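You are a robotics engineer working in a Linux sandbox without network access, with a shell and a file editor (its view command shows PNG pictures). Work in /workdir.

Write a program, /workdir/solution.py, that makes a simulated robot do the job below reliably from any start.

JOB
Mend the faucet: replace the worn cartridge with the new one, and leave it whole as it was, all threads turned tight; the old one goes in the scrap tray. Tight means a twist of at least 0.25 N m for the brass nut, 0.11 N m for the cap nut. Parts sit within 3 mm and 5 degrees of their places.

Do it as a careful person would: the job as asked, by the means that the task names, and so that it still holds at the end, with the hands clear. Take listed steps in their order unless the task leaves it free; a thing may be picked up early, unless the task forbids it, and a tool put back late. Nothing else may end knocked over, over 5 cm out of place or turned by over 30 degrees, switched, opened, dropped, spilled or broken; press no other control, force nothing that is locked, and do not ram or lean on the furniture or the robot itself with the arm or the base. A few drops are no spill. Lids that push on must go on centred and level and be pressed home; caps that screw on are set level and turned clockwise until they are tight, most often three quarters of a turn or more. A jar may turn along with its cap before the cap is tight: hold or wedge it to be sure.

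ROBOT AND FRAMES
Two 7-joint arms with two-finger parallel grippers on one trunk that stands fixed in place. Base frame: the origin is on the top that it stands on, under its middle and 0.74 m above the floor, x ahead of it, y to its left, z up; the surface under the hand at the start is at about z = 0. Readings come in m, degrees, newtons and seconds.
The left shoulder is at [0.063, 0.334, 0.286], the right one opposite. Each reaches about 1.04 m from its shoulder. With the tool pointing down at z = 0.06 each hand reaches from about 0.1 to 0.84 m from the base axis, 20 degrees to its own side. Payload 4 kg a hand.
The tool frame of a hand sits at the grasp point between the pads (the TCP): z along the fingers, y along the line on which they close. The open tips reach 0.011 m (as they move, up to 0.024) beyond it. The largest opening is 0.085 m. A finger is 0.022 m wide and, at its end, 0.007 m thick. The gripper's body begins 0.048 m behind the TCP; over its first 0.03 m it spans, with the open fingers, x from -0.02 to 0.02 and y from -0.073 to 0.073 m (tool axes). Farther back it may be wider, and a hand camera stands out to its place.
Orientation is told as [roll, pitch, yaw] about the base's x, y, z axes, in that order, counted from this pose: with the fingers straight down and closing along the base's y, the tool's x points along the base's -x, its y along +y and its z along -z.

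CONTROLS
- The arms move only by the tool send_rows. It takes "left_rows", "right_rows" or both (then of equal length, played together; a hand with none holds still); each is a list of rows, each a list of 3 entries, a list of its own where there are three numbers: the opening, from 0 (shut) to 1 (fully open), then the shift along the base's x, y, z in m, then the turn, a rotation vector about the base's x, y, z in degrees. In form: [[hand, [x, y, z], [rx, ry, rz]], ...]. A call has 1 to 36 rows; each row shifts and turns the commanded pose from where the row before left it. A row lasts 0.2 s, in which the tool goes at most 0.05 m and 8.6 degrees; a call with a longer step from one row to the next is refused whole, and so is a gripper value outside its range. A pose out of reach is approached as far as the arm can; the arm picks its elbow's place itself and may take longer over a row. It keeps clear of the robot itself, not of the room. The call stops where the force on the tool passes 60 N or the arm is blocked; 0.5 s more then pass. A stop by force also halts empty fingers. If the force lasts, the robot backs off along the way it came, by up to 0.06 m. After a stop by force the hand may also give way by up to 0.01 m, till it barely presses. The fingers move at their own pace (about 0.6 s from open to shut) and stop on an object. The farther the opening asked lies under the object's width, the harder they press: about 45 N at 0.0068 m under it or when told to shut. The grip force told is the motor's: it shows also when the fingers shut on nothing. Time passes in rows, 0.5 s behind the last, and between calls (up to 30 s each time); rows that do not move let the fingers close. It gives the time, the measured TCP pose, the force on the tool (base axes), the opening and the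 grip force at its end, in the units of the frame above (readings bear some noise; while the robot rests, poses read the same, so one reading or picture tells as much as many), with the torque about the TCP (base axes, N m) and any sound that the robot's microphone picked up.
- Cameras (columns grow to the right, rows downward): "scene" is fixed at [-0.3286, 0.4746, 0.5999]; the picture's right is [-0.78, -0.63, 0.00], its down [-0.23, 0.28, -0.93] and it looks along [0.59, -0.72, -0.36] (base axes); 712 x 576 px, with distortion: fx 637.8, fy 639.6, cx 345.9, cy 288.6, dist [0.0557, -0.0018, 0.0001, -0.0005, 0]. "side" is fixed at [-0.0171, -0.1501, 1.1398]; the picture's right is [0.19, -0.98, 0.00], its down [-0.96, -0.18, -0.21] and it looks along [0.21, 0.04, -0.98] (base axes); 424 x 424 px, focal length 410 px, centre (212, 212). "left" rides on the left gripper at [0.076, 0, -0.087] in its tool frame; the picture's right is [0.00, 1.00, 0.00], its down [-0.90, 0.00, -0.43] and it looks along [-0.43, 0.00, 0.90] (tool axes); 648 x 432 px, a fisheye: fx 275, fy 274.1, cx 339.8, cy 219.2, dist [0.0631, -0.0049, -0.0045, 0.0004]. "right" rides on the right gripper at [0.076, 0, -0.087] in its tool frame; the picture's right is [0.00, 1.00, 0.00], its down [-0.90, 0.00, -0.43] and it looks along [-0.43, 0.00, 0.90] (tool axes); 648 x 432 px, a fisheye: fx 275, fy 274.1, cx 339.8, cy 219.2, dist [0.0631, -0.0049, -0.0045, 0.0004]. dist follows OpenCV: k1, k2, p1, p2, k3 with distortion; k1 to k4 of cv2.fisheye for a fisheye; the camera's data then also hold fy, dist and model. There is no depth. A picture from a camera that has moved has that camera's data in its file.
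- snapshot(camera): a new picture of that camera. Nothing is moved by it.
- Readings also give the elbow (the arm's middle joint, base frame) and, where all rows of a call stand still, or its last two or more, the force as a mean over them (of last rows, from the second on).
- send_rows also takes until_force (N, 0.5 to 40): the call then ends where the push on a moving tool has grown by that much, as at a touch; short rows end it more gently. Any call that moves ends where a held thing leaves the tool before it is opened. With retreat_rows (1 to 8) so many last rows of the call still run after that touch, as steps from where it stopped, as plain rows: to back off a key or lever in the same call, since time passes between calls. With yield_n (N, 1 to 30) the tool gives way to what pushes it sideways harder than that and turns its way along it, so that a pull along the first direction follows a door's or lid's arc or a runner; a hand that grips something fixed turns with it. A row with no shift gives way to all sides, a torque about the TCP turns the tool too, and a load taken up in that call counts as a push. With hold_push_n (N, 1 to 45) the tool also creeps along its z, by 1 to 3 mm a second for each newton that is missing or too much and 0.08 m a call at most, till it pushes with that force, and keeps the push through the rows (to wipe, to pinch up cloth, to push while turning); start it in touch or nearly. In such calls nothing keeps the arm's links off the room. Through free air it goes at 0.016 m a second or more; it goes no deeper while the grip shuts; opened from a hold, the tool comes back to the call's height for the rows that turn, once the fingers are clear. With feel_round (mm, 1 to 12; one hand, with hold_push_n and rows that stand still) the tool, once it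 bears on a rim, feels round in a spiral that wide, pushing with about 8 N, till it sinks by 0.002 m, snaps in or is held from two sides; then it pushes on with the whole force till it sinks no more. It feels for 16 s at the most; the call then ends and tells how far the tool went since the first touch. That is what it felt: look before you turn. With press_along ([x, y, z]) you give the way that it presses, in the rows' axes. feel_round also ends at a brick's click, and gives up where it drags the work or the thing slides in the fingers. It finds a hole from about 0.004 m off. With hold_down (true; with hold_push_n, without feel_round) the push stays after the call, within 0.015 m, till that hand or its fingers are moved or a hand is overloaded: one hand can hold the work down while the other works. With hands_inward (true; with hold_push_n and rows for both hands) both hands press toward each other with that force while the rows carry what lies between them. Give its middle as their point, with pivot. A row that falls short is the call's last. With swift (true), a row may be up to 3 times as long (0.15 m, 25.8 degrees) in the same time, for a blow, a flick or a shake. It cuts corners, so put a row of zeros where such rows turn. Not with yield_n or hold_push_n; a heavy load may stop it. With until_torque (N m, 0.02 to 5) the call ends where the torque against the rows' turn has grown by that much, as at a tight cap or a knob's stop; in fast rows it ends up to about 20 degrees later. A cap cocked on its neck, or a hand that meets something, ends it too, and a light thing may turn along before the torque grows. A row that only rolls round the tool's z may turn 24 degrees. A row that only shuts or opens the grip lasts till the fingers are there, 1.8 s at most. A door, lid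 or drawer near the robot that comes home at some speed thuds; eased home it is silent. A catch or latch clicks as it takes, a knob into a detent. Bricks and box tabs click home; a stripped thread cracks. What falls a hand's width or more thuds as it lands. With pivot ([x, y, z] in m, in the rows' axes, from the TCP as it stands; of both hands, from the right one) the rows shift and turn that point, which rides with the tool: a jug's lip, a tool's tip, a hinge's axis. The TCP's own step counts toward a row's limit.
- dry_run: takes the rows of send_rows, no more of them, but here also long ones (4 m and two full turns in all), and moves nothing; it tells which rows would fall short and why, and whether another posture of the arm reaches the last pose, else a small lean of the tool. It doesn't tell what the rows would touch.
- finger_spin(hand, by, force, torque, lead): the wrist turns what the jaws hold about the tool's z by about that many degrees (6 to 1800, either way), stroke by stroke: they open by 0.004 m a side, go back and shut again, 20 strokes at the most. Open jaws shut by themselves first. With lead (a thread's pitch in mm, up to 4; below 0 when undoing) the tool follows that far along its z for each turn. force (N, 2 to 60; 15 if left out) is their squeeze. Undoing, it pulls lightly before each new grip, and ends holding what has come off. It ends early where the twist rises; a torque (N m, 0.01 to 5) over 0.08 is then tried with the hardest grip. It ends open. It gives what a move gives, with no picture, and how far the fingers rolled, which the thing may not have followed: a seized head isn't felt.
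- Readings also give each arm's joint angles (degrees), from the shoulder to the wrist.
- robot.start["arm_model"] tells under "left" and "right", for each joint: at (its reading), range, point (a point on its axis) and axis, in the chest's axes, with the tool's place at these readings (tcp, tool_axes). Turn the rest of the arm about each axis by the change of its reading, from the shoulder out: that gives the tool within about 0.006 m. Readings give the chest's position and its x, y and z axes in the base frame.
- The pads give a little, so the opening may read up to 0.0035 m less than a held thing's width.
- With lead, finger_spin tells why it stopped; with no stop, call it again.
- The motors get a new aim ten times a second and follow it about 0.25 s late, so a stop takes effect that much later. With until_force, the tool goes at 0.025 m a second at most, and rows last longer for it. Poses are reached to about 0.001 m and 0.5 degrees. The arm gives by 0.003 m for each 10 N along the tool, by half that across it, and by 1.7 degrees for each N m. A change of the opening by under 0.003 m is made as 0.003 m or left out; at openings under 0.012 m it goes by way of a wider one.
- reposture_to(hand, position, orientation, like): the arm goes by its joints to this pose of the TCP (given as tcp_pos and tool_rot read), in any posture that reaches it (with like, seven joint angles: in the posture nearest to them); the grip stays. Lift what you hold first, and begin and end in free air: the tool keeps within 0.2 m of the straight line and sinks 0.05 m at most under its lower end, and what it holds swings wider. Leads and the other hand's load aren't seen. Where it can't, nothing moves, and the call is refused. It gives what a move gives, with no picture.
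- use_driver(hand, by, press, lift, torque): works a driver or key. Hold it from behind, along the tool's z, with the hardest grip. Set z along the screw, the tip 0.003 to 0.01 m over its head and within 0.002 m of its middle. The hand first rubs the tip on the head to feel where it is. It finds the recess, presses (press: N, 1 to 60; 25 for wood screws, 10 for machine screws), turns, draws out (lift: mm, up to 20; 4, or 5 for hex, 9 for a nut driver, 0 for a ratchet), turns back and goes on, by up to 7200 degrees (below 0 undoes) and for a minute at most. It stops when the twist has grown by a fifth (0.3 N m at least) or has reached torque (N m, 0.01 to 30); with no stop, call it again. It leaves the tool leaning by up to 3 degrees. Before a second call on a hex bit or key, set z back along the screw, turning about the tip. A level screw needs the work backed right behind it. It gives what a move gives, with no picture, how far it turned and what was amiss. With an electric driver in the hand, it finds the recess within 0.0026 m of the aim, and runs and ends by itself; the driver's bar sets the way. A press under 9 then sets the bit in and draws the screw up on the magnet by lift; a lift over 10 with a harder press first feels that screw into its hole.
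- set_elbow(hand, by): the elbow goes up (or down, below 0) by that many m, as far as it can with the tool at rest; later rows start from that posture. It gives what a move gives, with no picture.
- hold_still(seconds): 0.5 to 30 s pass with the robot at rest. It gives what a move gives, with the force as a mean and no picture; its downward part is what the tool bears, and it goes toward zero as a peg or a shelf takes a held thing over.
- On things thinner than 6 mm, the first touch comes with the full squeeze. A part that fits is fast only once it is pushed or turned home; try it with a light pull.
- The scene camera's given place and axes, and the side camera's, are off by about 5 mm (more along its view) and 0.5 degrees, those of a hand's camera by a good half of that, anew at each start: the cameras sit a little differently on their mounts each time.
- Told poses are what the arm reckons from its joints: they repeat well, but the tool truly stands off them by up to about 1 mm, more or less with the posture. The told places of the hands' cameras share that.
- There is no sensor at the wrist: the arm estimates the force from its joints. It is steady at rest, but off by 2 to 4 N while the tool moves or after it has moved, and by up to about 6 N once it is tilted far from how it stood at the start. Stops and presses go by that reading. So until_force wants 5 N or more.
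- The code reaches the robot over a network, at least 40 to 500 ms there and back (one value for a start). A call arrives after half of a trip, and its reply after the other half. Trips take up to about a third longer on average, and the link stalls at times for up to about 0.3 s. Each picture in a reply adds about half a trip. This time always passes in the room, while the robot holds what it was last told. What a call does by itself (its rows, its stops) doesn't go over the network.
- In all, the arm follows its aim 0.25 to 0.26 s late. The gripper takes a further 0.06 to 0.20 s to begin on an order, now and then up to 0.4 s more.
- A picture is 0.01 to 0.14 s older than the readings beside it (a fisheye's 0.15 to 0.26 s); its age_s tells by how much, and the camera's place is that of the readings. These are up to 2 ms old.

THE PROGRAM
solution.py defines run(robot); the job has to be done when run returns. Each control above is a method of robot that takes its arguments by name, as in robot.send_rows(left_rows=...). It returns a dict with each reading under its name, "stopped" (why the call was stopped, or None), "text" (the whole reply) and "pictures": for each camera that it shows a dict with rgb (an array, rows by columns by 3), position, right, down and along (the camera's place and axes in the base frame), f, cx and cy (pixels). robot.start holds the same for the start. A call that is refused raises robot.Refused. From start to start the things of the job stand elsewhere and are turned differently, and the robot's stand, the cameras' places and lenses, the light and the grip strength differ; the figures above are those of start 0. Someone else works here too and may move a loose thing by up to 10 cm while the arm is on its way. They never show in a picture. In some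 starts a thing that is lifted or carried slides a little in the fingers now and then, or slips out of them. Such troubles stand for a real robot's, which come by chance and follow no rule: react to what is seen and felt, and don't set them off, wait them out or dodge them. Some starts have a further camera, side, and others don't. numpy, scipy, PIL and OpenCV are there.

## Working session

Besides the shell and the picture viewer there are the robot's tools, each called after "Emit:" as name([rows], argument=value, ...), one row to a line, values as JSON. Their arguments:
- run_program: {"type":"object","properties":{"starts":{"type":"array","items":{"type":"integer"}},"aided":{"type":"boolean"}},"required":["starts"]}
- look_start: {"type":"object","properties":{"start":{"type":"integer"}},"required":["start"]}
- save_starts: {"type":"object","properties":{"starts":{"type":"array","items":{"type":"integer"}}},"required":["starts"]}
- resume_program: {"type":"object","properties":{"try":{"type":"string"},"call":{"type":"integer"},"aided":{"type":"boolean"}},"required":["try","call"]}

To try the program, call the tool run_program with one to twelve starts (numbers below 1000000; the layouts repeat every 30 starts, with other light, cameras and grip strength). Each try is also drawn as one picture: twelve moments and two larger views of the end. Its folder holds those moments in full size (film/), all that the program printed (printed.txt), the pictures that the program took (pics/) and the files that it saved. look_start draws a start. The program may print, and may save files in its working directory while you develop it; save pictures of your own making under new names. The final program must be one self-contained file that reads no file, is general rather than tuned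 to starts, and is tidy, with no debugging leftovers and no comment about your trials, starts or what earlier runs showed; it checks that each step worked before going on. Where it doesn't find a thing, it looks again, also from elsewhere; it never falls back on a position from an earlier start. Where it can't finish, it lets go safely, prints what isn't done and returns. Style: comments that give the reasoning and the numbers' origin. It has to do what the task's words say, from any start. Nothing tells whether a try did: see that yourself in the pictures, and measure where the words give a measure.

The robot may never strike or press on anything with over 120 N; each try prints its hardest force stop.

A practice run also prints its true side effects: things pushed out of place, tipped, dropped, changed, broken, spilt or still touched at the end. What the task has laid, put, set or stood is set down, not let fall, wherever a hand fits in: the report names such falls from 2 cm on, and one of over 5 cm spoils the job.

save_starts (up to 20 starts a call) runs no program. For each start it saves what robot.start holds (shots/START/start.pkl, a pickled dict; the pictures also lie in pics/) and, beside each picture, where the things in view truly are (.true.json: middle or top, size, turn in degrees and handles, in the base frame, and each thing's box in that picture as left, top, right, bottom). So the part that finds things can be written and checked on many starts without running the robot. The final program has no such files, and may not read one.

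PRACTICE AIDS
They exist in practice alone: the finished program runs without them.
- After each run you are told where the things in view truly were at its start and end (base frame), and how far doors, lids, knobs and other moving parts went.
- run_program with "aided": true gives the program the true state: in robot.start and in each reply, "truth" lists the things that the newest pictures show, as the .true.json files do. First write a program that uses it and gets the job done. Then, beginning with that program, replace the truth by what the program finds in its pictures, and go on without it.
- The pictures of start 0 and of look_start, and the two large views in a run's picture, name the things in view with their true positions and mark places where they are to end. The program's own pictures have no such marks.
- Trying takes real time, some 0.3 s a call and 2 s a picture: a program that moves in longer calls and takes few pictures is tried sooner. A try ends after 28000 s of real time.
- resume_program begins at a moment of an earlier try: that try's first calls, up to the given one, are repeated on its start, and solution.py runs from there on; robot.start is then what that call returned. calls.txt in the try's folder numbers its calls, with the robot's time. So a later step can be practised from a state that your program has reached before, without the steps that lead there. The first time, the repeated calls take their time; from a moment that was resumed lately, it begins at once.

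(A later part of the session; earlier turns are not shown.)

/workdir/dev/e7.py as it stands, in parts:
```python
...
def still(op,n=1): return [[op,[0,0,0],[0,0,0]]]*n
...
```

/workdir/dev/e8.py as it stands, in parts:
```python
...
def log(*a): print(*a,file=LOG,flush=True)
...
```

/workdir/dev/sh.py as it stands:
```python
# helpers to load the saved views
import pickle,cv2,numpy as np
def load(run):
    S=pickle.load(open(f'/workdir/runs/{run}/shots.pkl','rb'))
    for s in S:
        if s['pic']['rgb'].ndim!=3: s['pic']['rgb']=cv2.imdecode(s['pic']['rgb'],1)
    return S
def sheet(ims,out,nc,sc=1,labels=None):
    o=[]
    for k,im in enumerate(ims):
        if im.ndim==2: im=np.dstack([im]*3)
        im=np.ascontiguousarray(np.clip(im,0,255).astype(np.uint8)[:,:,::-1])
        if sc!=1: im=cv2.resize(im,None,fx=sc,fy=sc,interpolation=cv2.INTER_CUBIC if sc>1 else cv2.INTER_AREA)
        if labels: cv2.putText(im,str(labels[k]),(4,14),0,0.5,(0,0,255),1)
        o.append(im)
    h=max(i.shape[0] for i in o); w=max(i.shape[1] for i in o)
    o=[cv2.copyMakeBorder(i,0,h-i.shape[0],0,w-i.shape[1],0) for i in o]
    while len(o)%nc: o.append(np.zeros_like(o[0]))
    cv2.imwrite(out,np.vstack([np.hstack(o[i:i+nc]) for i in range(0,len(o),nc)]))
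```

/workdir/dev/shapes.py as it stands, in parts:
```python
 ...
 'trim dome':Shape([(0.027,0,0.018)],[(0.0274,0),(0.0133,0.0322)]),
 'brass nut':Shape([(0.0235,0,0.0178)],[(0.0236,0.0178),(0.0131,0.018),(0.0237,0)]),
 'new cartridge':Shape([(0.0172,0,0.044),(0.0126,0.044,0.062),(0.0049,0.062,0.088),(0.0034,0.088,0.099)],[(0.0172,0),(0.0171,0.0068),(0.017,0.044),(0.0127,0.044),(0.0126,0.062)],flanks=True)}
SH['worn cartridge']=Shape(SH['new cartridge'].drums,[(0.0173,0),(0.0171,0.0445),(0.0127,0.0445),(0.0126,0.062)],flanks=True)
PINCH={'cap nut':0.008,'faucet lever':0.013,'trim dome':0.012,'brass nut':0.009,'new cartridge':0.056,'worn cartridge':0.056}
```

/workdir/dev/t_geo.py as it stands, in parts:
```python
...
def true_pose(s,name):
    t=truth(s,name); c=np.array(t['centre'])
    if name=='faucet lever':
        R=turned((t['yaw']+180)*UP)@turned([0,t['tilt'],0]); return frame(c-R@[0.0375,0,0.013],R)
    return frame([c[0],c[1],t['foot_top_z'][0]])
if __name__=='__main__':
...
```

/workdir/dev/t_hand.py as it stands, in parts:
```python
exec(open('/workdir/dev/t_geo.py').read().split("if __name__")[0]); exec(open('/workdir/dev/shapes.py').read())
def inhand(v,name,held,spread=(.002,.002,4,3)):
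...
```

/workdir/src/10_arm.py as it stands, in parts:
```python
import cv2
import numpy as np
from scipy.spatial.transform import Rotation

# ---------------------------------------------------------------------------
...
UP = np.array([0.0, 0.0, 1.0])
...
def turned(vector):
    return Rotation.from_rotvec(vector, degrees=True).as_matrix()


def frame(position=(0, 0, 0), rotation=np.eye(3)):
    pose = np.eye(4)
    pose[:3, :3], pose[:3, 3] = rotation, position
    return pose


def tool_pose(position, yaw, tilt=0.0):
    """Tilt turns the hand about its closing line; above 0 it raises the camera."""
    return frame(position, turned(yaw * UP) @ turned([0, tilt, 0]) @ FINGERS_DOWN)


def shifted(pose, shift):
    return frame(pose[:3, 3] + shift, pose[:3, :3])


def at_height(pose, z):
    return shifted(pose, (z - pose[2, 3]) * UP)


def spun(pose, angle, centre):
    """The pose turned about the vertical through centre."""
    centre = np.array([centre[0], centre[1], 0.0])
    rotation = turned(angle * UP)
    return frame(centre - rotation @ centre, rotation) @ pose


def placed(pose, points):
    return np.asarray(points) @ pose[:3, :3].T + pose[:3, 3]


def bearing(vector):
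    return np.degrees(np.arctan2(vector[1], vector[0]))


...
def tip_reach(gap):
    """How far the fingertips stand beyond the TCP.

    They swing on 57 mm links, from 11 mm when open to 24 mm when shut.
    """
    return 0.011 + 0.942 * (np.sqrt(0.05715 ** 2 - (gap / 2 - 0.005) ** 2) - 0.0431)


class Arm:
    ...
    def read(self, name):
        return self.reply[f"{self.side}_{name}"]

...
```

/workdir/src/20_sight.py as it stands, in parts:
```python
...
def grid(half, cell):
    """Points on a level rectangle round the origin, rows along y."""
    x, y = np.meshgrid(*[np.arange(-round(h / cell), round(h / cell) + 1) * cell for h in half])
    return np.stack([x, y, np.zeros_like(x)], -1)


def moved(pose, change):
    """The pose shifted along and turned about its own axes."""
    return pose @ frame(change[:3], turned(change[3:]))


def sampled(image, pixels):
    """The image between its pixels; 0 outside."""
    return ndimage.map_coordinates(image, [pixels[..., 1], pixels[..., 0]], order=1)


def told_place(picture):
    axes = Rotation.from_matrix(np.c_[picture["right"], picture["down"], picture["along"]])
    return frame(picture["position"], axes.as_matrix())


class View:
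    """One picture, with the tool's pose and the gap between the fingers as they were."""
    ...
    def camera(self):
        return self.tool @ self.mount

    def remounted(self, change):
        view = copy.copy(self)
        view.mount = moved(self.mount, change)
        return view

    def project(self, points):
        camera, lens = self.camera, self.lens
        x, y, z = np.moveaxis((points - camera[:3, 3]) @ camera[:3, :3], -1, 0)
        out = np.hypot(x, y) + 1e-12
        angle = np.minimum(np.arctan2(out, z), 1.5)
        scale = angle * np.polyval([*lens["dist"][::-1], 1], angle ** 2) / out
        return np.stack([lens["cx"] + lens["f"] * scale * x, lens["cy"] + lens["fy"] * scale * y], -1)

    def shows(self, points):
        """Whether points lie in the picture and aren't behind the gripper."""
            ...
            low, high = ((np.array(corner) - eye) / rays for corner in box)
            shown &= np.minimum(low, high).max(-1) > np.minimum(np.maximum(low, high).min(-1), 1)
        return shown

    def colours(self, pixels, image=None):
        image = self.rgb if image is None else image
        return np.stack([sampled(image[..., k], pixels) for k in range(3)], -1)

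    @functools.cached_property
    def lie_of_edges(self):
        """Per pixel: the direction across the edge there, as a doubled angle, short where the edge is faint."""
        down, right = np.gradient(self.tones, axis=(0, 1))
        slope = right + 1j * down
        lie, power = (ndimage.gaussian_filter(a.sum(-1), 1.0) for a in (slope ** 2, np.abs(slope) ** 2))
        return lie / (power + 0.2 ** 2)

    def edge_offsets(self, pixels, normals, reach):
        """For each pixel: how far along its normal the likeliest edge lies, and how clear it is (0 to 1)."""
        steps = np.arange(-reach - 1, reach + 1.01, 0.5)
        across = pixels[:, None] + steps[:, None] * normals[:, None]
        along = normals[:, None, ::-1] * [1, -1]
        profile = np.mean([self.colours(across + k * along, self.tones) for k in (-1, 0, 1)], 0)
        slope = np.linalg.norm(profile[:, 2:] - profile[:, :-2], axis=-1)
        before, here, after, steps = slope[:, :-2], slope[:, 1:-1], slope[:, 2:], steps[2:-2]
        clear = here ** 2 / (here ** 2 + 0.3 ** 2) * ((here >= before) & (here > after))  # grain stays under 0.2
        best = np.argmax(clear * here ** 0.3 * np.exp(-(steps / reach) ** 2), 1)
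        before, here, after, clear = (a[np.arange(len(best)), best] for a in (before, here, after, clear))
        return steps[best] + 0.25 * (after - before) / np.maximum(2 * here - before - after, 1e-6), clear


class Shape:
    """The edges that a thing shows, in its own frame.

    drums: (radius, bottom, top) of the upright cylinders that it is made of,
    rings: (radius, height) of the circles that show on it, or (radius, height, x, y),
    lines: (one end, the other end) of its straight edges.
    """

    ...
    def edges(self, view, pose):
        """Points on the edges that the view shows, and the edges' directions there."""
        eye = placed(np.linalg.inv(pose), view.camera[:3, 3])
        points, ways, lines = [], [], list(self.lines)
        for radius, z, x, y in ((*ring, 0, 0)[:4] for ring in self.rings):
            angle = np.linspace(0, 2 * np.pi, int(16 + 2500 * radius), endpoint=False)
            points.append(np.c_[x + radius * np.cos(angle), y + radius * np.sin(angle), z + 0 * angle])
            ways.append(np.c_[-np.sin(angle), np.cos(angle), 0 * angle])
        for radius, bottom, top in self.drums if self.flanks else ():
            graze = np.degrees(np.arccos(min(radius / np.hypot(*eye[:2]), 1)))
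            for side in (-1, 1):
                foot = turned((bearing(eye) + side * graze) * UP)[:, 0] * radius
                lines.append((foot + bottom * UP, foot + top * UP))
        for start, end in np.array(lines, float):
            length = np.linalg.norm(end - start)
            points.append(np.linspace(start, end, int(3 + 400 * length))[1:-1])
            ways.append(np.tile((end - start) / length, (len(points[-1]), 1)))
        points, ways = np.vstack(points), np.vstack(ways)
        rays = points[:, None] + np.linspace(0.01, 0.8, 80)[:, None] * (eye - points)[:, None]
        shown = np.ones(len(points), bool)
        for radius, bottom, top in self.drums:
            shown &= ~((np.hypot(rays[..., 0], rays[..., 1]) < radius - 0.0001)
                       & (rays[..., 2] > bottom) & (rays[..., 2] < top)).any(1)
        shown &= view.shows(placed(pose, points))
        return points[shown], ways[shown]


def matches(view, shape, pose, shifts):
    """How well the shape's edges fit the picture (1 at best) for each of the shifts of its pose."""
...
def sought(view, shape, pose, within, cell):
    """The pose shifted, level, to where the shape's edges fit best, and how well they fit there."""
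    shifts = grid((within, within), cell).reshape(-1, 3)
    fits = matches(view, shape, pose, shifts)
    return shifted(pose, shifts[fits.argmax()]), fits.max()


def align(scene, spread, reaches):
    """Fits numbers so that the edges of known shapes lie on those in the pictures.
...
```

Emit:
run_program(starts=[4,22,6,1], aided=true)

```text
start 4: the program ran to its end; ended at 213 s after 98 calls; force stops 0; side effects: none; picture: runs/011_start4/film.png
truly, at the start (base frame, m): new cartridge middle [0.225, -0.363, 0.05], turned 159.0 degrees; trim dome middle [0.175, -0.2, 0.145], turned -90.0 degrees; faucet lever middle [0.175, -0.162, 0.176], turned -90.0 degrees; cap nut middle [0.175, -0.2, 0.197], turned -90.0 degrees; scrap top [0.341, -0.416, 0.004], turned -116.0 degrees; leaflet middle [0.44, -0.025, 0.133], turned -105.0 degrees; supply hose carton middle [0.55, -0.47, 0.038], turned -85.0 degrees; scrap tray middle [0.341, -0.416, 0.016], turned -116.0 degrees
truly, at the end (base frame, m): new cartridge middle [0.225, -0.363, 0.05], turned 159.0 degrees; trim dome middle [0.175, -0.2, 0.145], turned -90.0 degrees; faucet lever middle [0.175, -0.162, 0.176], turned -90.0 degrees; cap nut middle [0.175, -0.2, 0.197], turned 23.0 degrees; scrap top [0.341, -0.416, 0.004], turned -116.0 degrees; leaflet middle [0.44, -0.025, 0.133], turned -105.0 degrees; scrap tray middle [0.341, -0.416, 0.016], turned -116.0 degrees
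done

start 22: the program ran to its end; ended at 202 s after 98 calls; force stops 0; side effects: none; picture: runs/011_start22/film.png
truly, at the start (base frame, m): new cartridge middle [0.055, -0.111, 0.05], turned 178.0 degrees; trim dome middle [0.275, 0.05, 0.145], turned -90.0 degrees; faucet lever middle [0.275, 0.088, 0.176], turned -90.0 degrees; cap nut middle [0.275, 0.05, 0.197], turned -90.0 degrees; scrap top [0.423, -0.043, 0.004], turned 173.0 degrees; scrap tray middle [0.423, -0.043, 0.016], turned 173.0 degrees
truly, at the end (base frame, m): new cartridge middle [0.055, -0.111, 0.05], turned 178.0 degrees; trim dome middle [0.275, 0.05, 0.145], turned -90.0 degrees; faucet lever middle [0.275, 0.088, 0.176], turned -90.0 degrees; cap nut middle [0.275, 0.05, 0.197], turned 20.0 degrees; scrap top [0.423, -0.043, 0.004], turned 173.0 degrees; scrap tray middle [0.423, -0.043, 0.016], turned 173.0 degrees; leaflet middle [0.626, 0.283, 0.133], turned -91.0 degrees
done

start 6: the program ran to its end; ended at 216 s after 98 calls; force stops 0; side effects: none; picture: runs/011_start6/film.png
truly, at the start (base frame, m): new cartridge middle [0.139, -0.232, 0.05], turned -20.0 degrees; trim dome middle [0.225, -0.1, 0.145], turned -90.0 degrees; faucet lever middle [0.225, -0.062, 0.176], turned -90.0 degrees; cap nut middle [0.225, -0.1, 0.197], turned -90.0 degrees; scrap top [0.251, -0.292, 0.004], turned -109.0 degrees; leaflet middle [0.5, 0.184, 0.133], turned -98.0 degrees
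truly, at the end (base frame, m): new cartridge middle [0.139, -0.232, 0.05], turned -20.0 degrees; trim dome middle [0.225, -0.1, 0.145], turned -90.0 degrees; faucet lever middle [0.225, -0.062, 0.176], turned -90.0 degrees; cap nut middle [0.225, -0.1, 0.197], turned 20.0 degrees; scrap top [0.251, -0.292, 0.004], turned -109.0 degrees; scrap tray middle [0.251, -0.292, 0.016], turned -109.0 degrees; leaflet middle [0.5, 0.184, 0.133], turned -98.0 degrees
done

start 1: the program ran to its end; ended at 213 s after 98 calls; force stops 0; side effects: none; picture: runs/011_start1/film.png
truly, at the start (base frame, m): new cartridge middle [0.226, 0.006, 0.05], turned 70.0 degrees; trim dome middle [0.275, 0.15, 0.145], turned -90.0 degrees; faucet lever middle [0.275, 0.188, 0.176], turned -90.0 degrees; cap nut middle [0.275, 0.15, 0.197], turned -90.0 degrees; scrap top [0.052, 0.163, 0.004], turned -121.0 degrees; leaflet middle [0.562, 0.374, 0.133], turned -91.0 degrees; supply hose carton middle [0.65, -0.12, 0.038], turned -85.0 degrees
truly, at the end (base frame, m): new cartridge middle [0.226, 0.006, 0.05], turned 70.0 degrees; trim dome middle [0.275, 0.15, 0.145], turned -90.0 degrees; faucet lever middle [0.275, 0.188, 0.176], turned -90.0 degrees; cap nut middle [0.275, 0.15, 0.197], turned 17.0 degrees; scrap top [0.052, 0.163, 0.004], turned -121.0 degrees; scrap tray middle [0.052, 0.163, 0.016], turned -121.0 degrees; leaflet middle [0.562, 0.374, 0.133], turned -91.0 degrees
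done
```

```bash
cd /workdir; sed -n 3,4p runs/011_start22/log.txt | cut -c1-700; for s in 22 4; do sed -n '5,/ELBOW/p' runs/011_start$s/log.txt | grep -o 'AMP.*\| j \[.*\]' | tr -d ' ' | tr '\n' ' '; echo; grep -A1 ELBOW runs/011_start$s/log.txt | grep -o '^t [0-9.]*\| j \[.*\]'; done; sed -n '/OFFSET/,$p' runs/011_start22/log.txt | sed 's/, /,/g; s/stopped in row.*as was asked.*/TOUCH/' | grep -v '^right_\|^left_\|^chest\|^t: ' | cut -c1-260 | head -48
```

```text
['stopped', 'text', 'taken', 'truth', 'pictures']
None
j[44,22,-22,92,9,67,-9] AMP75 j[17,44,-80,91,44,82,35] j[88,23,40,94,-16,69,-59] j[17,44,-80,91,44,82,35] j[89,23,40,94,-16,68,-59] AMP90 j[21,35,-64,92,32,74,60] j[107,37,77,94,-36,79,-54] j[21,35,-64,92,32,74,60] j[107,36,77,95,-36,78,-54] AMP105 j[17,43,-79,91,43,82,66] j[109,46,91,95,-46,87,-60] j[17,43,-79,91,43,81,65] j[109,46,91,95,-46,88,-59] j[65,20,6,93,-2,66,3] 
t 59.7
 j [65, 20, 6, 93, -2, 66, 3]
j[43,-15,-4,131,-1,64,3] AMP75 j[100,-22,35,132,14,66,51] j[-10,-21,-38,130,-14,67,-48] j[98,-21,34,132,13,66,53] j[-12,-21,-40,130,-14,68,-47] AMP90 j[97,-21,34,132,12,66,69] j[-24,-26,-44,130,-19,70,-52] j[95,-20,33,132,12,66,70] j[-27,-27,-45,130,-20,71,-50] AMP105 j[98,-21,34,132,13,66,83] j[-30,-28,-46,130,-21,72,-63] j[98,-21,34,132,13,66,83] j[-30,-28,-46,130,-21,72,-63] j[18,-16,-22,130,-6,65,13] 
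t 58.0
 j [18, -16, -22, 130, -6, 65, 13]
OFFSET [0.0015,0]
t 115.6 [0.2767,0.0504,0.2347] e [0.2,0.4,2.1] [-0.2,0.1,-34.4] F [-2.2,0.8,-0.4] Tz 0.0 op 0.0268 g 41.1 j [21,36,-64,92,33,74,55] 
t 117.5 [0.276,0.0511,0.2246] e [-0.5,1.1,12.0] [0.1,0.1,-34.4] F [-0.7,1.0,0.3] Tz -0.03 op 0.0268 g 40.8 j [21,36,-64,94,34,72,54] TOUCH
touch at 0.009963676098734608
t 124.4 [0.2749,0.05,0.2193] e [-1.6,0.0,-5.3] [-0.2,-0.6,-34.6] F [-0.4,-0.3,-0.2] Tz 0.14 op 0.0268 g 40.7 j [22,36,-62,94,34,71,53] stopped in row 2 (right hand): it sank and bears again,or is held from two sides; the commanded pose is now the measured one
,-0.3,-0.2]
right joints allow a turn about the tool's z of: [260.0,-150.0]
the right tool went since the first touch: [-0.0006,-0.0003,-0.0038]
stopped in row 2 (right hand): it sank and bears again,or is held from two sides; the commanded pose is now the measured one
felt to [-0.1  0.   4.7]
t 126.0 [0.2756,0.0503,0.2317] e [0.7,0.3,0.4] [-0.3,-0.6,-34.6] F [-1.6,0.7,-1.2] Tz 0.07 op 0.0268 g 41.2 j [22,36,-63,92,33,73,54] 
OFFSET [0,0.0025]
t 127.0 [0.2749,0.0521,0.2321] e [-0.1,-0.4,-0.5] [-0.2,-0.1,-34.6] F [-1.3,0.6,-1.6] Tz 0.02 op 0.0268 g 40.7 j [22,36,-63,92,33,73,54] 
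t 128.6 [0.2751,0.0526,0.2247] e [0.1,0.1,12.1] [-0.2,-0.1,-34.6] F [-2.3,0.7,0.1] Tz 0.07 op 0.0268 g 40.7 j [22,36,-63,93,33,72,54] TOUCH
touch at 0.010063676098734625
t 132.2 [0.2752,0.0499,0.219] e [0.2,-2.6,-5.7] [-0.1,-0.1,-34.6] F [-2.1,0.4,-0.7] Tz 0.25 op 0.0268 g 40.5 j [22,36,-62,94,34,71,54] stopped in row 2 (right hand): it sank and bears again,or is held from two sides; the commanded pose is now the measured one
[-2.1,0.4,-0.7]
right joints allow a turn about the tool's z of: [300.0,-150.0]
the right tool went since the first touch: [0.0,-0.0028,-0.0056]
stopped in row 2 (right hand): it sank and bears again,or is held from two sides; the commanded pose is now the measured one
felt to [ 0.2 -0.1  4.4]
t 133.8 [0.2754,0.0498,0.2319] e [0.2,-0.1,0.9] [-0.1,-0.1,-34.6] F [-1.5,0.7,-1.5] Tz -0.07 op 0.0268 g 40.2 j [22,35,-63,93,33,73,55] 
OFFSET [-0.002,-0.002]
t 134.8 [0.2732,0.0478,0.2325] e [0.2,-0.2,-0.1] [-0.1,-0.1,-34.6] F [-1.0,1.0,-1.0] Tz -0.11 op 0.0268 g 40.3 j [22,35,-63,93,32,72,55] 
t 136.4 [0.2726,0.048,0.2249] e [-0.4,0.0,12.3] [-0.1,-0.1,-34.5] F [-0.5,2.2,0.0] Tz -0.01 op 0.0268 g 41.2 j [22,35,-63,94,33,71,54] TOUCH
touch at 0.010263676098734603
t 140.2 [0.2749,0.0498,0.2192] e [1.9,1.8,-5.7] [-0.1,-0.1,-34.6] F [-0.9,2.6,0.6] Tz -0.08 op 0.0268 g 41.0 j [22,36,-62,94,33,71,54] stopped in row 2 (right hand): it sank and bears again,or is held from two sides; the commanded pose is now the measured one
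0.9,2.6,0.6]
right joints allow a turn about the tool's z of: [300.0,-150.0]
the right tool went since the first touch: [0.0026,0.0017,-0.0056]
stopped in row 2 (right hand): it sank and bears again,or is held from two sides; the commanded pose is now the measured one
felt to [-0.1 -0.2  4.6]
t 141.8 [0.2748,0.0498,0.2311] e [-0.1,-0.0,-0.1] [-0.1,-0.1,-34.6] F [-1.0,1.7,-1.2] Tz 0.14 op 0.0268 g 40.9 j [22,35,-63,93,32,72,55] 
OFFSET [0,0]
t 142.7 [0.2746,0.0499,0.2331] e [-0.4,-0.1,0.5] [-0.1,-0.1,-34.6] F [-0.6,1.5,-1.0] Tz 0.18 op 0.0268 g 40.8 j [22,35,-63,93,32,73,55] 
t 144.6 [0.2751,0.0498,0.2194] e [0.1,-0.2,6.8] [-0.1,-0.1,-34.6] F [-1.9,0.9,2.0] Tz 0.16 op 0.0268 g 41.3 j [22,36,-62,94,33,71,54] TOUCH
touch at 0.004763676098734626
t 145.3 [0.2751,0.0498,0.2193] e [0.1,-0.2,0.9] [-0.1,-0.1,-34.6] F [-1.8,0.5,3.8] Tz 0.17 op 0.0268 g 40.3 j [22,36,-62,94,33,71,54] 
t 148.1 [0.2749,0.05,0.219] e [-0.1,0.0,1.1] [0.0,-0.1,155.4] F [-1.6,-1.1,1.7] Tz 0.1 op 0.0268 g 40.8 j [106,39,76,97,-39,76,-47] 
t 149.2 [0.2749,0.05,0.2178] e [-0.1,0.0,-0.1] [0.0,0.0,155.4] F [-1.4,0.9,0.2] Tz 0.11 op 0.0389 g 0.1 j [106,39,76,98,-39,76,-47] 
t 152.2 [0.2757,0.0502,0.2175] e [0.7,0.2,-0.4] [0.3,0.0,-34.4] F [-0.9,1.5,-0.2] Tz -0.12 op 0.0389 g 0.0 j [22,36,-62,95,33,70,54] 
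t 153.3 [0.2753,0.0498,0.2175] e [0.3,-0.2,-0.4] [0.1,0.0,-34.4] F [-1.5,-0.1,0.4] Tz -0.19 op 0.0268 g 41.0 j [22,36,-62,95,33,70,54] 
t 156.2 [0.2747,0.05,0.2171] e [-0.3,0.0,-0.4] [0.2,0.0,155.2] F [1.1,-0.5,0.0] Tz 0.17 op 0.0268 g 40.3 j [106,39,76,97,-39,76,-47] 
t 157.2 [0.2747,0.0502,0.2172] e [-0.3,0.2,-0.3] [0.2,0.0,155.7] F [-0.7,1.6,-0.4] Tz 0.1 op 0.0389 g 0.0 j [106,39,76,97,-39,76,-46] 
t 160.1 [0.2755,0.0498,0.2167] e [0.5,-0.2,-0.8] [0.0,0.0,-34.4] F [-0.5,0.7,0.0] Tz 0.01 op 0.0389 g 0.1 j [22,36,-62,94,34,70,54] 
t 161.3 [0.275,0.0498,0.2171] e [-0.0,-0.2,-0.4] [-0.1,0.0,-34.4] F [-1.7,-1.0,0.3] Tz 0.03 op 0.026 g 40.9 j [22,36,-62,94,34,70,54] 
t 164.1 [0.2748,0.0501,0.2167] e [-0.2,0.1,-0.3] [-0.1,-0.1,155.3] F [-0.2,-2.1,1.5] Tz 0.04 op 0.026 g 40.5 j [106,39,76,98,-39,76,-46] 
t 165.2 [0.275,0.05,0.2157] e [0.0,0.0,-1.3] [-0.1,0.0,155.2] F [-0.4,1.4,0.5] Tz 0.06 op 0.0391 g 0.0 j [106,39,76,98,-39,75,-46] 
```

```bash
cd /workdir; python - <<'E'
import re
for s in (22,4,6,1):
    L=open(f'runs/011_start{s}/log.txt').read().split('OFFSET [0, 0]')[1].splitlines()
    T=[float(re.search(r'Tz (\S+)',l).group(1)) for l in L if l.startswith('t ') and 'Tz' in l]
    print(s,'strokes',T[3:27:4],'opened',T[4:27:4],'back',T[5:27:4],'regrip',T[6:27:4]); print('   steps',T[27:],[l.split()[-1] for l in L if '   at' in l], re.findall(r' g (\S+)',L[-5] if ' g ' in L[-5] else L[-4]))
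    print('   ',[l for l in open(f'runs/011_start{s}/log.txt').read().splitlines() if l.startswith(('felt','touch at'))])
E
```

```text
22 strokes [0.1, 0.17, 0.04, 0.0, -0.09, 0.05] opened [0.11, 0.1, 0.06, 0.01, -0.01, -0.03] back [-0.12, 0.01, 0.01, -0.08, -0.14, 0.08] regrip [-0.19, 0.03, -0.01, -0.07, -0.11, 0.14]
   steps [0.01, 0.09, 0.05, 0.31, 0.21, 0.61, 0.23, 0.47, 0.32, 0.53, 0.06, 0.06] ['[64.0]', '[49.0]', '[34.0]', '[20.0]', '[20.0]', '[20.0]', '[20.0]', '[20.0]', '[20.0]', '[20.0]'] ['40.7']
    ['touch at 0.009963676098734608', 'felt to [-0.1  0.   4.7]', 'touch at 0.010063676098734625', 'felt to [ 0.2 -0.1  4.4]', 'touch at 0.010263676098734603', 'felt to [-0.1 -0.2  4.6]', 'touch at 0.004763676098734626']
4 strokes [0.13, 0.16, 0.03, 0.14, 0.26, 0.23] opened [0.1, 0.21, 0.0, 0.13, 0.15, 0.14] back [0.12, -0.01, -0.01, 0.03, -0.05, 0.09] regrip [0.15, 0.09, 0.02, 0.16, -0.02, 0.11]
   steps [0.08, 0.08, 0.15, 0.22, 0.68, 0.33, 0.48, 0.23, 0.48, 0.24, 0.05, -0.09] ['[69.0]', '[54.0]', '[39.0]', '[26.0]', '[23.0]', '[23.0]', '[23.0]', '[23.0]', '[23.0]', '[23.0]'] ['35.3']
    ['touch at 0.010163676098734614', 'felt to [-0.9  0.4  5.3]', 'touch at 0.00986367609873462', 'felt to [-0.6  0.2  5.2]', 'touch at 0.0052636760987346265', 'felt to [-1.   0.7  5.2]', 'touch at 0.0053636760987346155']
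6 strokes [0.12, 0.01, -0.01, 0.03, 0.01, -0.02] opened [0.13, 0.04, 0.0, 0.04, -0.01, -0.01] back [-0.05, 0.04, 0.1, 0.04, 0.01, 0.0] regrip [-0.02, 0.01, 0.01, 0.08, 0.01, 0.07]
   steps [-0.03, -0.01, 0.09, 0.16, 0.39, 0.38, 0.32, 0.33, 0.37, 0.34, -0.12, 0.02] ['[67.0]', '[52.0]', '[37.0]', '[23.0]', '[20.0]', '[20.0]', '[20.0]', '[20.0]', '[20.0]', '[20.0]'] ['39.5']
    ['touch at 0.009563676098734625', 'felt to [ 0.5 -0.6  5.7]', 'touch at 0.011263676098734604', 'felt to [ 0.2 -0.5  5.5]', 'touch at 0.01086367609873462', 'felt to [ 0.5 -0.5  5.5]', 'touch at 0.005563676098734621']
1 strokes [0.02, 0.13, -0.01, 0.04, -0.07, 0.04] opened [0.07, -0.04, 0.13, 0.16, 0.16, 0.09] back [0.0, 0.09, 0.03, -0.04, -0.03, 0.07] regrip [0.02, 0.01, -0.04, -0.02, 0.04, 0.04]
   steps [0.09, 0.15, 0.26, 0.54, 0.42, 0.41, 0.38, 0.36, 0.49, 0.46, -0.06, -0.02] ['[57.0]', '[42.0]', '[28.0]', '[17.0]', '[17.0]', '[17.0]', '[17.0]', '[17.0]', '[17.0]', '[17.0]'] ['38.9']
    ['touch at 0.009163676098734613', 'felt to [-0.9 -0.5  4.3]', 'touch at 0.009963676098734608', 'felt to [-0.8 -0.7  4.2]', 'touch at 0.008063676098734623', 'felt to [-0.6 -0.6  4.2]', 'touch at 0.004263676098734626']
```

```bash
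cd /workdir; grep -h -B3 "heard" runs/010_start{6,10,26}/printed.txt | grep -o "heard: [a-z ]*\|snap [0-9]* [a-z]* [a-z ]*\|OFF.*\|ON.*" | tr '\n' ';' | cut -c1-900; echo
cat > src/00_head.py <<'E'
"""Replaces the faucet's worn cartridge.

The right arm does the work and sees with its own camera. It finds the faucet,
the new cartridge and the tray, and learns on the faucet how that camera sits.
Cap nut, lever, dome and brass nut come off and are laid on free spots of the
bench; the worn cartridge goes in the tray; the new one and the four parts go
on in the reverse order. A loose part is looked for anew before each grip and
measured in the fingers before it is fitted, so one that was moved, slid or
dropped is simply fetched from where it is.
"""
import copy
import functools
from dataclasses import dataclass

import cv2
import numpy as np
from scipy import ndimage
from scipy.optimize import least_squares
from scipy.spatial.transform import Rotation
E
python - <<'E'
s=open('/workdir/src/10_arm.py').read()
s=s.replace('''import cv2
import numpy as np
from scipy.spatial.transform import Rotation
''','')
open('/workdir/src/10_arm.py','w').write(s)
s=open('/workdir/src/20_sight.py').read()
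s=s.replace('''    def edge_offsets(self''','''    @functools.cached_property
    def roughness(self):
        """Per pixel: by what share the brightness changes to the next."""
        return np.hypot(*np.gradient(cv2.GaussianBlur(np.log(self.rgb.mean(-1) + 10), (0, 0), 1.2)))

    @functools.cached_property
    def tints(self):
        """Per pixel: the logarithm of its colour against the bench's, which takes out light and colour cast."""
        below = (grid((0.25, 0.25), 0.01) + self.tool[:3, 3] * [1, 1, 0]).reshape(-1, 3)
        pixels = self.project(below[self.shows(below)])
        plain = sampled(self.roughness, pixels) < 0.02
        bench = np.median(self.colours(pixels[plain]) if plain.any() else self.rgb.reshape(-1, 3), 0)
        return np.log((cv2.GaussianBlur(self.rgb, (0, 0), 1.2) + 10) / (bench + 10))

    @functools.cached_property
    def bare(self):
        """Per pixel: 1 on wide, plain stretches of the bench's colour, in light or shade."""
        brightness = self.tints.mean(-1)
        plain = (np.ptp(self.tints, axis=-1) < 0.09) & (np.abs(brightness + 0.1) < 0.45) & (self.roughness < 0.022)
        disc = cv2.getStructuringElement(cv2.MORPH_ELLIPSE, (7, 7))
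        stretches, _ = ndimage.label(cv2.erode(plain.astype(np.uint8), disc))
        wide = (np.bincount(stretches.ravel()) > 2500)[stretches] & (stretches > 0)
        return cv2.dilate(wide.astype(np.float32), disc)

    def tinted(self, tint, points):
        """Whether the picture has that tint at the points."""
        return tint(*np.moveaxis(self.colours(self.project(points), self.tints), -1, 0)) & self.shows(points)

    def edge_offsets(self''')
s=s.replace('''def moved(pose''','''def circle(radius, count):
    angles = np.linspace(0, 2 * np.pi, count, endpoint=False)
    return radius * np.c_[np.cos(angles), np.sin(angles), np.zeros(count)]


def moved(pose''')
s=s.replace('''            angle = np.linspace(0, 2 * np.pi, int(16 + 2500 * radius), endpoint=False)
            points.append(np.c_[x + radius * np.cos(angle), y + radius * np.sin(angle), z + 0 * angle])
            ways.append(np.c_[-np.sin(angle), np.cos(angle), 0 * angle])''','''            spokes = circle(1, int(16 + 2500 * radius))
            points.append(radius * spokes + [x, y, z])
            ways.append(np.cross(UP, spokes))''')
open('/workdir/src/20_sight.py','w').write(s)
E
cat > src/30_parts.py <<'E'


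# ---------------------------------------------------------------------------
# The faucet and its parts
#
# Sizes were measured with the fingers and the hand's camera. A part's frame
# has its origin in the middle of its foot and z up its axis; the faucet's lies
# on the bench under that axis, with x along spout and handle.
# ---------------------------------------------------------------------------

def black(red, green, blue):
    return np.maximum(red, np.maximum(green, blue)) < -0.35


def yellow(red, green, blue):
    return (green - blue > 0.3) & (red - green < 0.45) & (red > -0.3)


def bright_blue(red, green, blue):
    return (blue - red > 0.55) & (blue > -0.55)


def bright_red(red, green, blue):
    return (red - green > 0.65) & (green - blue < 0.3)


def colourless(red, green, blue):
    return ~(yellow(red, green, blue) | bright_blue(red, green, blue) | bright_red(red, green, blue))


@dataclass(eq=False)
class Part:
    name: str
    width: float  # where the fingers take it
    height: float
    pinch: float  # the height of the grip's middle above its foot
    low: float  # the fingertips stay this far above its foot
    seat: float  # the height of its foot in the whole faucet
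    rest: float  # how far above its seat it rests before it is turned or pressed home
    snag: float  # the highest that its foot is when it can catch on something on the way down
    shape: Shape
    tint: object  # its colour, ...
    face: tuple  # ... and a ring (radius, height) that shows it
    pitch: float = 0.0  # of its thread
    tight: float = 0.0  # the twist that its thread needs
    press_gap: float = 0.0  # the gap at which the fingertips press it home

    def grasp(self, yaw, tilt=0.0):
        """The tool's pose in the part's frame; a tilted finger's corner keeps as high as a straight one's end."""
        rotation = tool_pose(0, yaw, tilt)[:3, :3]
        tilt = np.radians(tilt)
        beyond = (self.pinch - self.low - 0.011 * abs(np.sin(tilt))) / np.cos(tilt)
        return frame(self.pinch * UP - rotation[:, 2] * (tip_reach(self.width) - beyond), rotation)


CARTRIDGE = [(0.0172, 0, 0.044), (0.0126, 0.044, 0.062), (0.0049, 0.062, 0.088), (0.0034, 0.088, 0.099)]
CARTRIDGE_RINGS = [(0.0172, 0), (0.017, 0.0442), (0.0127, 0.0442), (0.0126, 0.062)]
HUB = Shape([(0.0195, 0, 0.026)], [(0.0196, 0.0261), (0.0056, 0.026)])
HANDLE = [([0.024, y, 0.0225], [0.094, y, 0.0225]) for y in (-0.0076, 0.0076)]
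HANDLE += [([0.095, -0.007, 0.0225], [0.095, 0.007, 0.0225])]

CAP = Part("cap nut", 0.027, 0.015, pinch=0.008, low=0.002, seat=0.189, rest=0.0045, snag=0.2,
           shape=Shape([(0.0105, 0, 0.0147), (0.0125, 0, 0.0118)], [(0.0106, 0.0148), (0.0127, 0.0119), (0.0132, 0)]),
           tint=black, face=(0.007, 0.015), pitch=0.001, tight=0.11)
LEVER = Part("lever", 0.040, 0.026, pinch=0.013, low=0.003, seat=0.163, rest=0.0015, snag=0.2,
             shape=Shape(HUB.drums, HUB.rings + [(0.02, 0)], HANDLE),
             tint=colourless, face=(0.013, 0.026), press_gap=0.018)
DOME = Part("dome", 0.055, 0.032, pinch=0.012, low=0.004, seat=0.129, rest=0.0013, snag=0.162,
            shape=Shape([(0.027, 0, 0.018)], [(0.0274, 0), (0.0133, 0.0322)]),
            tint=colourless, face=(0.019, 0.03), press_gap=0.028)
NUT = Part("brass nut", 0.047, 0.018, pinch=0.009, low=0.002, seat=0.130, rest=0.0043, snag=0.162,
           shape=Shape([(0.0235, 0, 0.0178)], [(0.0236, 0.0178), (0.0131, 0.018), (0.0237, 0)]),
           tint=yellow, face=(0.018, 0.018), pitch=0.0015, tight=0.25)
WORN = Part("worn cartridge", 0.025, 0.1, pinch=0.056, low=0.048, seat=0.098, rest=0.0, snag=0.142,
            shape=Shape(CARTRIDGE, CARTRIDGE_RINGS, flanks=True), tint=colourless, face=(0.004, 0.02))
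NEW = Part("new cartridge", 0.025, 0.1, pinch=0.056, low=0.048, seat=0.098, rest=0.0, snag=0.142,
           shape=Shape(CARTRIDGE, CARTRIDGE_RINGS + [(0.0171, 0.0068)], flanks=True),
           tint=bright_blue, face=(0.004, 0.01))

THREAD = 1080  # both nuts have three turns from first bite to seat

# The faucet stands on a slab of 0.22 by 0.14 m with a dark screw in each corner.
SLAB_TOP = 0.03
SCREWS = np.array([[x, y, SLAB_TOP] for x in (-0.055, 0.135) for y in (-0.055, 0.055)])
SLAB = Shape([(0.028, SLAB_TOP, 0.16), (0.021, 0.16, 0.204)], [(0.004, z, x, y) for x, y, z in SCREWS])
# The cap's foot merges with its own image in the chrome, and the cap hides the lever's hole.
SEATED_CAP = Shape(CAP.shape.drums, CAP.shape.rings[:2])
CAPPED_HUB = Shape([(0.0135, 0.026, 0.041)], [(0.0195, 0.026)])

TRAY_HALF, TRAY_RIM, TRAY_FLOOR = (0.065, 0.055), 0.032, 0.004

# A lever is nearly in balance on its hub; it also lies tipped forward, on the end of its handle.
TIPPED = frame([0.02, 0, 0], turned([0, 11, 0])) @ frame([-0.02, 0, 0])
E
cat > src/35_find.py <<'E'


# ---------------------------------------------------------------------------
# Finding things
# ---------------------------------------------------------------------------

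def bench_points(cell, z=0.0):
    """All that the arm can reach of the bench, and a little more."""
    return grid((0.45, 0.66), cell) + [0.35, -0.1, z]


def peak(scores, points):
    """The highest score and its point."""
    return scores.max(), points.reshape(-1, 3)[scores.argmax()]


def find_faucet(views):
    """The faucet's frame, to about 5 mm, or None.

    It is where four dark dots lie like the slab's screws, with bare bench all
    round them and something black at the height of the cap.
    """
    cell = 0.002
    points = grid((0.3, 0.5), cell) + [0.32, -0.05, 0]

    def at(image, offset):
        return cv2.warpAffine(image, np.float32([[1, 0, -offset[0] / cell], [0, 1, -offset[1] / cell]]),
                              image.shape[::-1])

    dots, cap, bare = (np.zeros(points.shape[:2], np.float32) for _ in range(3))
    for view in views:
        level = points + SLAB_TOP * UP
        grey = cv2.GaussianBlur(sampled(view.rgb.mean(-1), view.project(level)) + 5, (0, 0), 0.8)
        around = np.sort([at(grey, offset) for offset in circle(0.009, 12)], 0)[1]
        darker = np.clip(1 - grey / (around + 1), 0, 0.4) * view.shows(level)
        dots += ndimage.gaussian_filter(ndimage.maximum_filter(darker, 4), 1) / len(views)
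        dark = ndimage.minimum_filter(view.tinted(black, points + 0.2 * UP), 5)
        cap += ndimage.maximum_filter(dark, 7) / len(views)
        bare = np.maximum(bare, sampled(view.bare, view.project(points)) * view.shows(points))
    margin = [[0.04 + 0.15 * x, 0.11 * y, 0] for x in (-1, 0, 1) for y in (-1, 0, 1) if x or y]
    found = []
    for yaw in range(0, 360, 2):
        turn = turned(yaw * UP)
        screws = np.mean([np.sqrt(at(dots, turn @ screw)) for screw in SCREWS], 0) ** 2
        free = np.mean([at(bare, turn @ spot) for spot in margin], 0)
        found.append((*peak(screws * np.sqrt(cap) * free * (1 - bare), points), turn))
    score, position, turn = max(found, key=lambda entry: entry[0])
    return frame(position, turn) if score > 0.03 else None


def calibrate(views, faucet):
    """Sets the views' camera mount right and returns the faucet's exact frame, or None.

    The views go round the faucet. A wrong mount makes screws and cap wander
    with the hand; with the right one they stand still.
    """
    mount, marks = views[0].mount, []
    for view in views:
        slab, _ = sought(view, SLAB, faucet, 0.016, 0.001)
        cap, _ = sought(view, SEATED_CAP, shifted(faucet, CAP.seat * UP), 0.016, 0.0007)
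        marks.append(view.project(np.vstack([placed(slab, SCREWS), placed(cap, CAP.height * UP)])))
    spread = np.array([0.003, 0.003, 0.005, 0.5, 0.5, 0.5, 0.01, 0.01, 3])

    def slab_frame(numbers):
        return moved(faucet, [numbers[6], numbers[7], 0, 0, 0, numbers[8]])

    def misses(numbers):
        points = placed(slab_frame(numbers), np.vstack([SCREWS, (CAP.seat + CAP.height) * UP]))
        pixels = [view.remounted(numbers[:6]).project(points) for view in views]
        return np.r_[np.subtract(pixels, marks).ravel(), numbers / spread]

    numbers = least_squares(misses, np.zeros(9), x_scale=spread, loss="cauchy", f_scale=1.5).x
    mount[:], faucet = moved(mount, numbers[:6]), slab_frame(numbers)

    # The arm's idea of upright is a little off, so the top gets a place of its own: that is where the work is.
    def top_frame(numbers):
        return slab_frame(numbers) @ frame([numbers[9], numbers[10], 0])

    def scene(numbers):
        top = top_frame(numbers)
        return [(view.remounted(numbers[:6]), shape, pose) for view in views for shape, pose in (
            (SLAB, slab_frame(numbers)), (SEATED_CAP, shifted(top, CAP.seat * UP)),
            (CAPPED_HUB, shifted(top, LEVER.seat * UP)))]

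    numbers, shares = align(scene, [*spread, 0.001, 0.001], (3, 2, 1.5, 1.5))
    mount[:] = moved(mount, numbers[:6])
    return top_frame(numbers) if np.reshape(shares, (-1, 3)).mean(0).min() > 0.3 else None


def find_tray(views):
    """The frame of the red rectangle of the tray's size, or None."""
    cell = 0.004
    points = bench_points(cell, TRAY_RIM)
    red = np.sum([view.tinted(bright_red, points) for view in views], 0)
    shown = np.sum([view.shows(points) for view in views], 0)
    share = (red / np.maximum(shown, min(len(views), 2))).astype(np.float32)
    found = []
    for yaw in range(0, 180, 6):
        outside = (np.abs(grid((0.11, 0.11), cell) @ turned(yaw * UP))[..., :2] - TRAY_HALF).max(-1)
        pattern = ((outside < 0) - 0.5 * ((outside > 0.008) & (outside < 0.03))) / (outside < 0).sum()
        found.append((*peak(cv2.filter2D(share, -1, pattern), points), turned(yaw * UP)))
    score, position, turn = max(found, key=lambda entry: entry[0])
    return at_height(frame(position, turn), 0) if score > 0.3 else None


def find_blue(views):
    """Roughly where the new cartridge's blue body stands, or None."""
    points = bench_points(0.004, 0.025)
    blue = np.sum([view.tinted(bright_blue, points) for view in views], 0) / len(views)
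    score, position = peak(ndimage.gaussian_filter(blue, 2), points)
    return at_height(frame(position), 0) if score > 0.15 else None


def settled(view, part, pose):
    """Refines a rough pose of a part that rests on something level; also gives the share of its edges found."""
    def posed(numbers):
        return shifted(spun(pose, numbers[2], pose[:3, 3]), [numbers[0], numbers[1], 0])

    numbers, (share,) = align(lambda n: [(view, part.shape, posed(n))], (0.003, 0.003, 3), (3, 2, 1.5))
    return posed(numbers), share


def find_part(view, part, near, within, is_free=None):
    """The pose of a part that stands within that distance of a pose, or None."""
    upright = frame([near[0, 3], near[1, 3], 0])
    cell = 0.0045 * np.linalg.norm(view.camera[:3, 3] - upright[:3, 3])  # a little over a pixel
    shifts = grid((within, within), cell).reshape(-1, 3)
    face = circle(part.face[0], 8) + part.face[1] * UP + upright[:3, 3]
    likely = view.tinted(part.tint, shifts[:, None] + face).mean(1) > 0.6
    likely &= sampled(view.bare, view.project(face.mean(0) + shifts)) < 0.5
    if is_free:
        likely &= is_free(upright[:3, 3] + shifts)
    shifts = shifts[likely]
    fits = matches(view, HUB if part is LEVER else part.shape, upright, shifts)
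    found = []
    while len(found) < 3 and len(shifts):
        shift = shifts[fits.argmax()]
        apart = np.linalg.norm(shifts - shift, axis=1) > 0.006
        shifts, fits = shifts[apart], fits[apart]
        pose = shifted(upright, shift)
        found += [settled(view, part, lie) for lie in (lever_lies(view, pose) if part is LEVER else [pose])]
    pose, share = max(found, key=lambda entry: entry[1], default=(None, 0))
    return (pose if share > 0.42 else None), share


def lever_lies(view, hub):
    """The likeliest poses, level and tipped, of a lever whose hub's top shows where it would at that pose."""
    top = placed(hub, LEVER.height * UP)
    sight = top - view.camera[:3, 3]
    handle, lies = Shape(HUB.drums, lines=HANDLE), []
    for lie in (np.eye(4), TIPPED):
        poses = [frame(rotation=turned(yaw * UP)) @ lie for yaw in np.arange(0, 360, 1.5)]
        misses = [top - placed(pose, LEVER.height * UP) for pose in poses]
        poses = [shifted(pose, miss - sight * miss[2] / sight[2]) for pose, miss in zip(poses, misses)]
        lies.append(max(poses, key=lambda pose: matches(view, handle, pose, np.zeros((1, 3)))[0]))
    return lies


def find_in_hand(view, part, held):
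    """The part's pose in the tool's frame, or None; held is where it was thought to be.

    The pads centre it and keep it square to them, but it can slide and turn between them.
    """
    pinch = placed(held, part.pinch * UP)

    def posed(numbers):
        slide, drop, swing, spin = numbers
        swung = frame([pinch[0] + slide, 0, pinch[2] + drop], turned([0, swing, 0])) @ frame(-pinch)
        return swung @ held @ frame(rotation=turned(spin * UP))

    found = []
    for drop, swing in ((0, 0), (0.003, 0), (-0.003, 0), (0.006, 0), (0, 5), (0, -5)):
        start = np.array([0, drop, swing, 0])
        numbers, (share,) = align(lambda n: [(view, part.shape, view.tool @ posed(start + n))],
                                  (0.001, 0.003, 4, 3), (6, 4, 2.5, 1.5, 1.5))
        found.append((share - 0.03 * bool(drop or swing), posed(start + numbers)))
    share, pose = max(found, key=lambda entry: entry[0])
    return (pose if share > 0.35 else None), share
E
cat > dev/v0.py <<'E'
import sys,time,glob; sys.path.insert(0,'/workdir/dev')
from sh import *
for f in sorted(glob.glob('/workdir/src/[0-3]*.py')): exec(compile(open(f).read(),f,'exec'))
np.set_printoptions(precision=2,suppress=True,linewidth=170)
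RUNS=[f'010_start{n}' for n in (0,3,4,6,8,10,14,18,22,26)]
NAMES={'cap nut':CAP,'faucet lever':LEVER,'trim dome':DOME,'brass nut':NUT,'worn cartridge':WORN,'new cartridge':NEW}
def truth(s,name):
    for t in s['truth'] or []:
        if t['name']==name: return t
def true_pose(s,name):
    t=truth(s,name); c=np.array(t['centre'])
    if name=='faucet lever':
        R=turned((t['yaw']+180)*UP)@turned([0,t['tilt'],0]); return frame(c-R@[0.0375,0,0.013],R)
    return frame([c[0],c[1],t['foot_top_z'][0]])
T0=frame([0.0763,0,-0.0871],Rotation.from_euler('xyz',[-25.5,0,90],degrees=True).as_matrix())
def mk(s,mount=T0): return View(s['pic'],shifted(s['tool'],0.5*(s['pic']['position']-(s['tool']@T0)[:3,3])),s['gap'],mount)
def crop(view,entries,size=70,sc=4,centre=None,gain=1):
    pts=[view.project(placed(pose,shape.edges(view,pose)[0])) for shape,pose in entries]
    c=np.round(np.vstack(pts).mean(0) if centre is None else centre).astype(int)
    M=np.array([[sc,0,(size-c[0])*sc],[0,sc,(size-c[1])*sc]],float)
    im=np.clip(cv2.warpAffine(view.rgb,M,(2*size*sc,2*size*sc),flags=cv2.INTER_CUBIC)*gain,0,255).astype(np.uint8)
    for P in pts:
        for p in P: cv2.circle(im,tuple(np.round((M@[*p,1])*8).astype(int)),6,(255,0,255),-1,cv2.LINE_AA,3)
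    return im
E
cat > dev/t_survey.py <<'E'
exec(open('/workdir/dev/v0.py').read())
PK=[]; _p=peak
def peak(s,p):
    r=_p(s,p); PK.append(r); return r
def top():
    b=max(PK,key=lambda r:r[0]); o=[r[0] for r in PK if np.linalg.norm(r[1]-b[1])>0.03]; PK.clear(); return '%.2f/%.2f'%(b[0],max(o+[0]))
out={}
for run in RUNS+['010_start1','010_start20']:
    S=load(run); D={t['name']:t for s in S[:12] for t in s['truth'] or []}; mount=T0.copy(); t0=time.time()
    V=[mk(s,mount) for s in (S[3:6] if len(S)>12 else S[-3:])]
    def err(p,n): return None if p is None else '%.0f'%(1000*np.hypot(*(p[:2,3]-D[n]['centre'][:2])))
    f=find_faucet(V); print(run[9:],'faucet',err(f,'cap nut'),top(),end=' ')
    t=find_tray(V); print('tray',err(t,'scrap tray'),t is not None and round((bearing(t[:,0])-D['scrap tray']['yaw']+90)%180-90),top(),end=' ')
    b=find_blue(V); print('blue',err(b,'new cartridge'),top(),end=' ')
    if len(S)>12:
        C=[mk(s,mount) for s in S[6:12]]; f=calibrate(C,f); print('cal',(f[:2,3]-D['cap nut']['centre'][:2])*1000,(mount-T0)[:3,3]*1000,end=' '); out[run]=(mount,f)
        t=find_tray(V+C); print('tray',err(t,'scrap tray'),top(),end=' '); b=find_blue(V+C); print('blue',err(b,'new cartridge'),top(),end=' ')
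    print(round(time.time()-t0,1))
pickle.dump(out,open('/workdir/tmp/cal.pkl','wb'))
E
python dev/t_survey.py
```

```text
snap 16 on faucet lever ;heard: pop;snap 20 on trim dome ;heard: pop;heard: snap;heard: snap;heard: snap;heard: snap;snap 16 on faucet lever ;heard: pop;snap 20 on trim dome ;heard: pop;heard: snap;heard: snap;heard: snap;heard: snap;snap 16 on faucet lever ;heard: pop;snap 20 on trim dome ;heard: pop;heard: snap;heard: snap;heard: snap;heard: snap;

0 faucet 2 0.22/0.04 tray 4 3 0.84/0.00 blue 5 0.59/0.00 cal [-0.4   0.23] [ 2.59 -1.88  0.73] tray 4 0.87/0.00 blue 10 0.65/0.00 3.7
3 faucet 4 0.21/0.08 tray 4 -4 0.83/0.00 blue 11 0.77/0.00 cal [0.13 0.14] [0.62 1.3  0.73] tray 4 0.88/0.00 blue 12 0.68/0.00 3.5
4 faucet 5 0.05/0.04 tray 9 -4 0.66/0.00 blue 9 0.67/0.00 cal [-0.07 -0.06] [ 4.86  0.07 -1.64] tray 4 0.79/0.00 blue 11 0.57/0.00 3.5
6 faucet 2 0.20/0.12 tray 8 1 0.89/0.00 blue 12 0.43/0.00 cal [-0.07 -0.71] [ 0.52 -1.05  0.45] tray 4 0.90/0.00 blue 11 0.53/0.00 3.5
8 faucet 4 0.29/0.06 tray 10 -1 0.94/0.00 blue 6 0.44/0.00 cal [0.15 0.36] [0.08 0.03 5.33] tray 12 0.93/0.00 blue 6 0.27/0.00 3.5
10 faucet 5 0.24/0.05 tray 5 0 0.90/0.00 blue 11 0.31/0.00 cal [-0.1  -0.13] [ 1.02 -3.02 -1.81] tray 4 0.92/0.00 blue 11 0.56/0.00 3.4
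14 faucet 2 0.20/0.05 tray 3 -1 0.90/0.00 blue 8 0.44/0.00 cal [ 0.2  -0.26] [-0.11 -2.95  0.1 ] tray 1 0.89/0.00 blue 9 0.32/0.00 3.5
18 faucet 4 0.27/0.06 tray 3 0 0.75/0.00 blue 11 0.31/0.00 cal [ 0.15 -0.73] [ 3.52 -1.78 -2.45] tray 6 0.77/0.00 blue 8 0.40/0.00 3.5
22 faucet 1 0.24/0.05 tray 7 -5 0.80/0.00 blue 11 0.29/0.00 cal [-0.11 -0.37] [ 4.68  0.42 -6.13] tray 5 0.83/0.00 blue 10 0.55/0.00 3.6
26 faucet 4 0.19/0.03 tray 7 0 0.85/0.00 blue 14 0.76/0.00 cal [0.13 0.33] [ 1.64  1.37 -0.19] tray 4 0.87/0.00 blue 11 0.63/0.00 3.7
1 faucet 7 0.19/0.05 tray 18 1 0.80/0.00 blue 12 0.68/0.00 2.1
20 faucet 5 0.22/0.04 tray 3 2 0.88/0.00 blue 7 0.72/0.00 2.2
```

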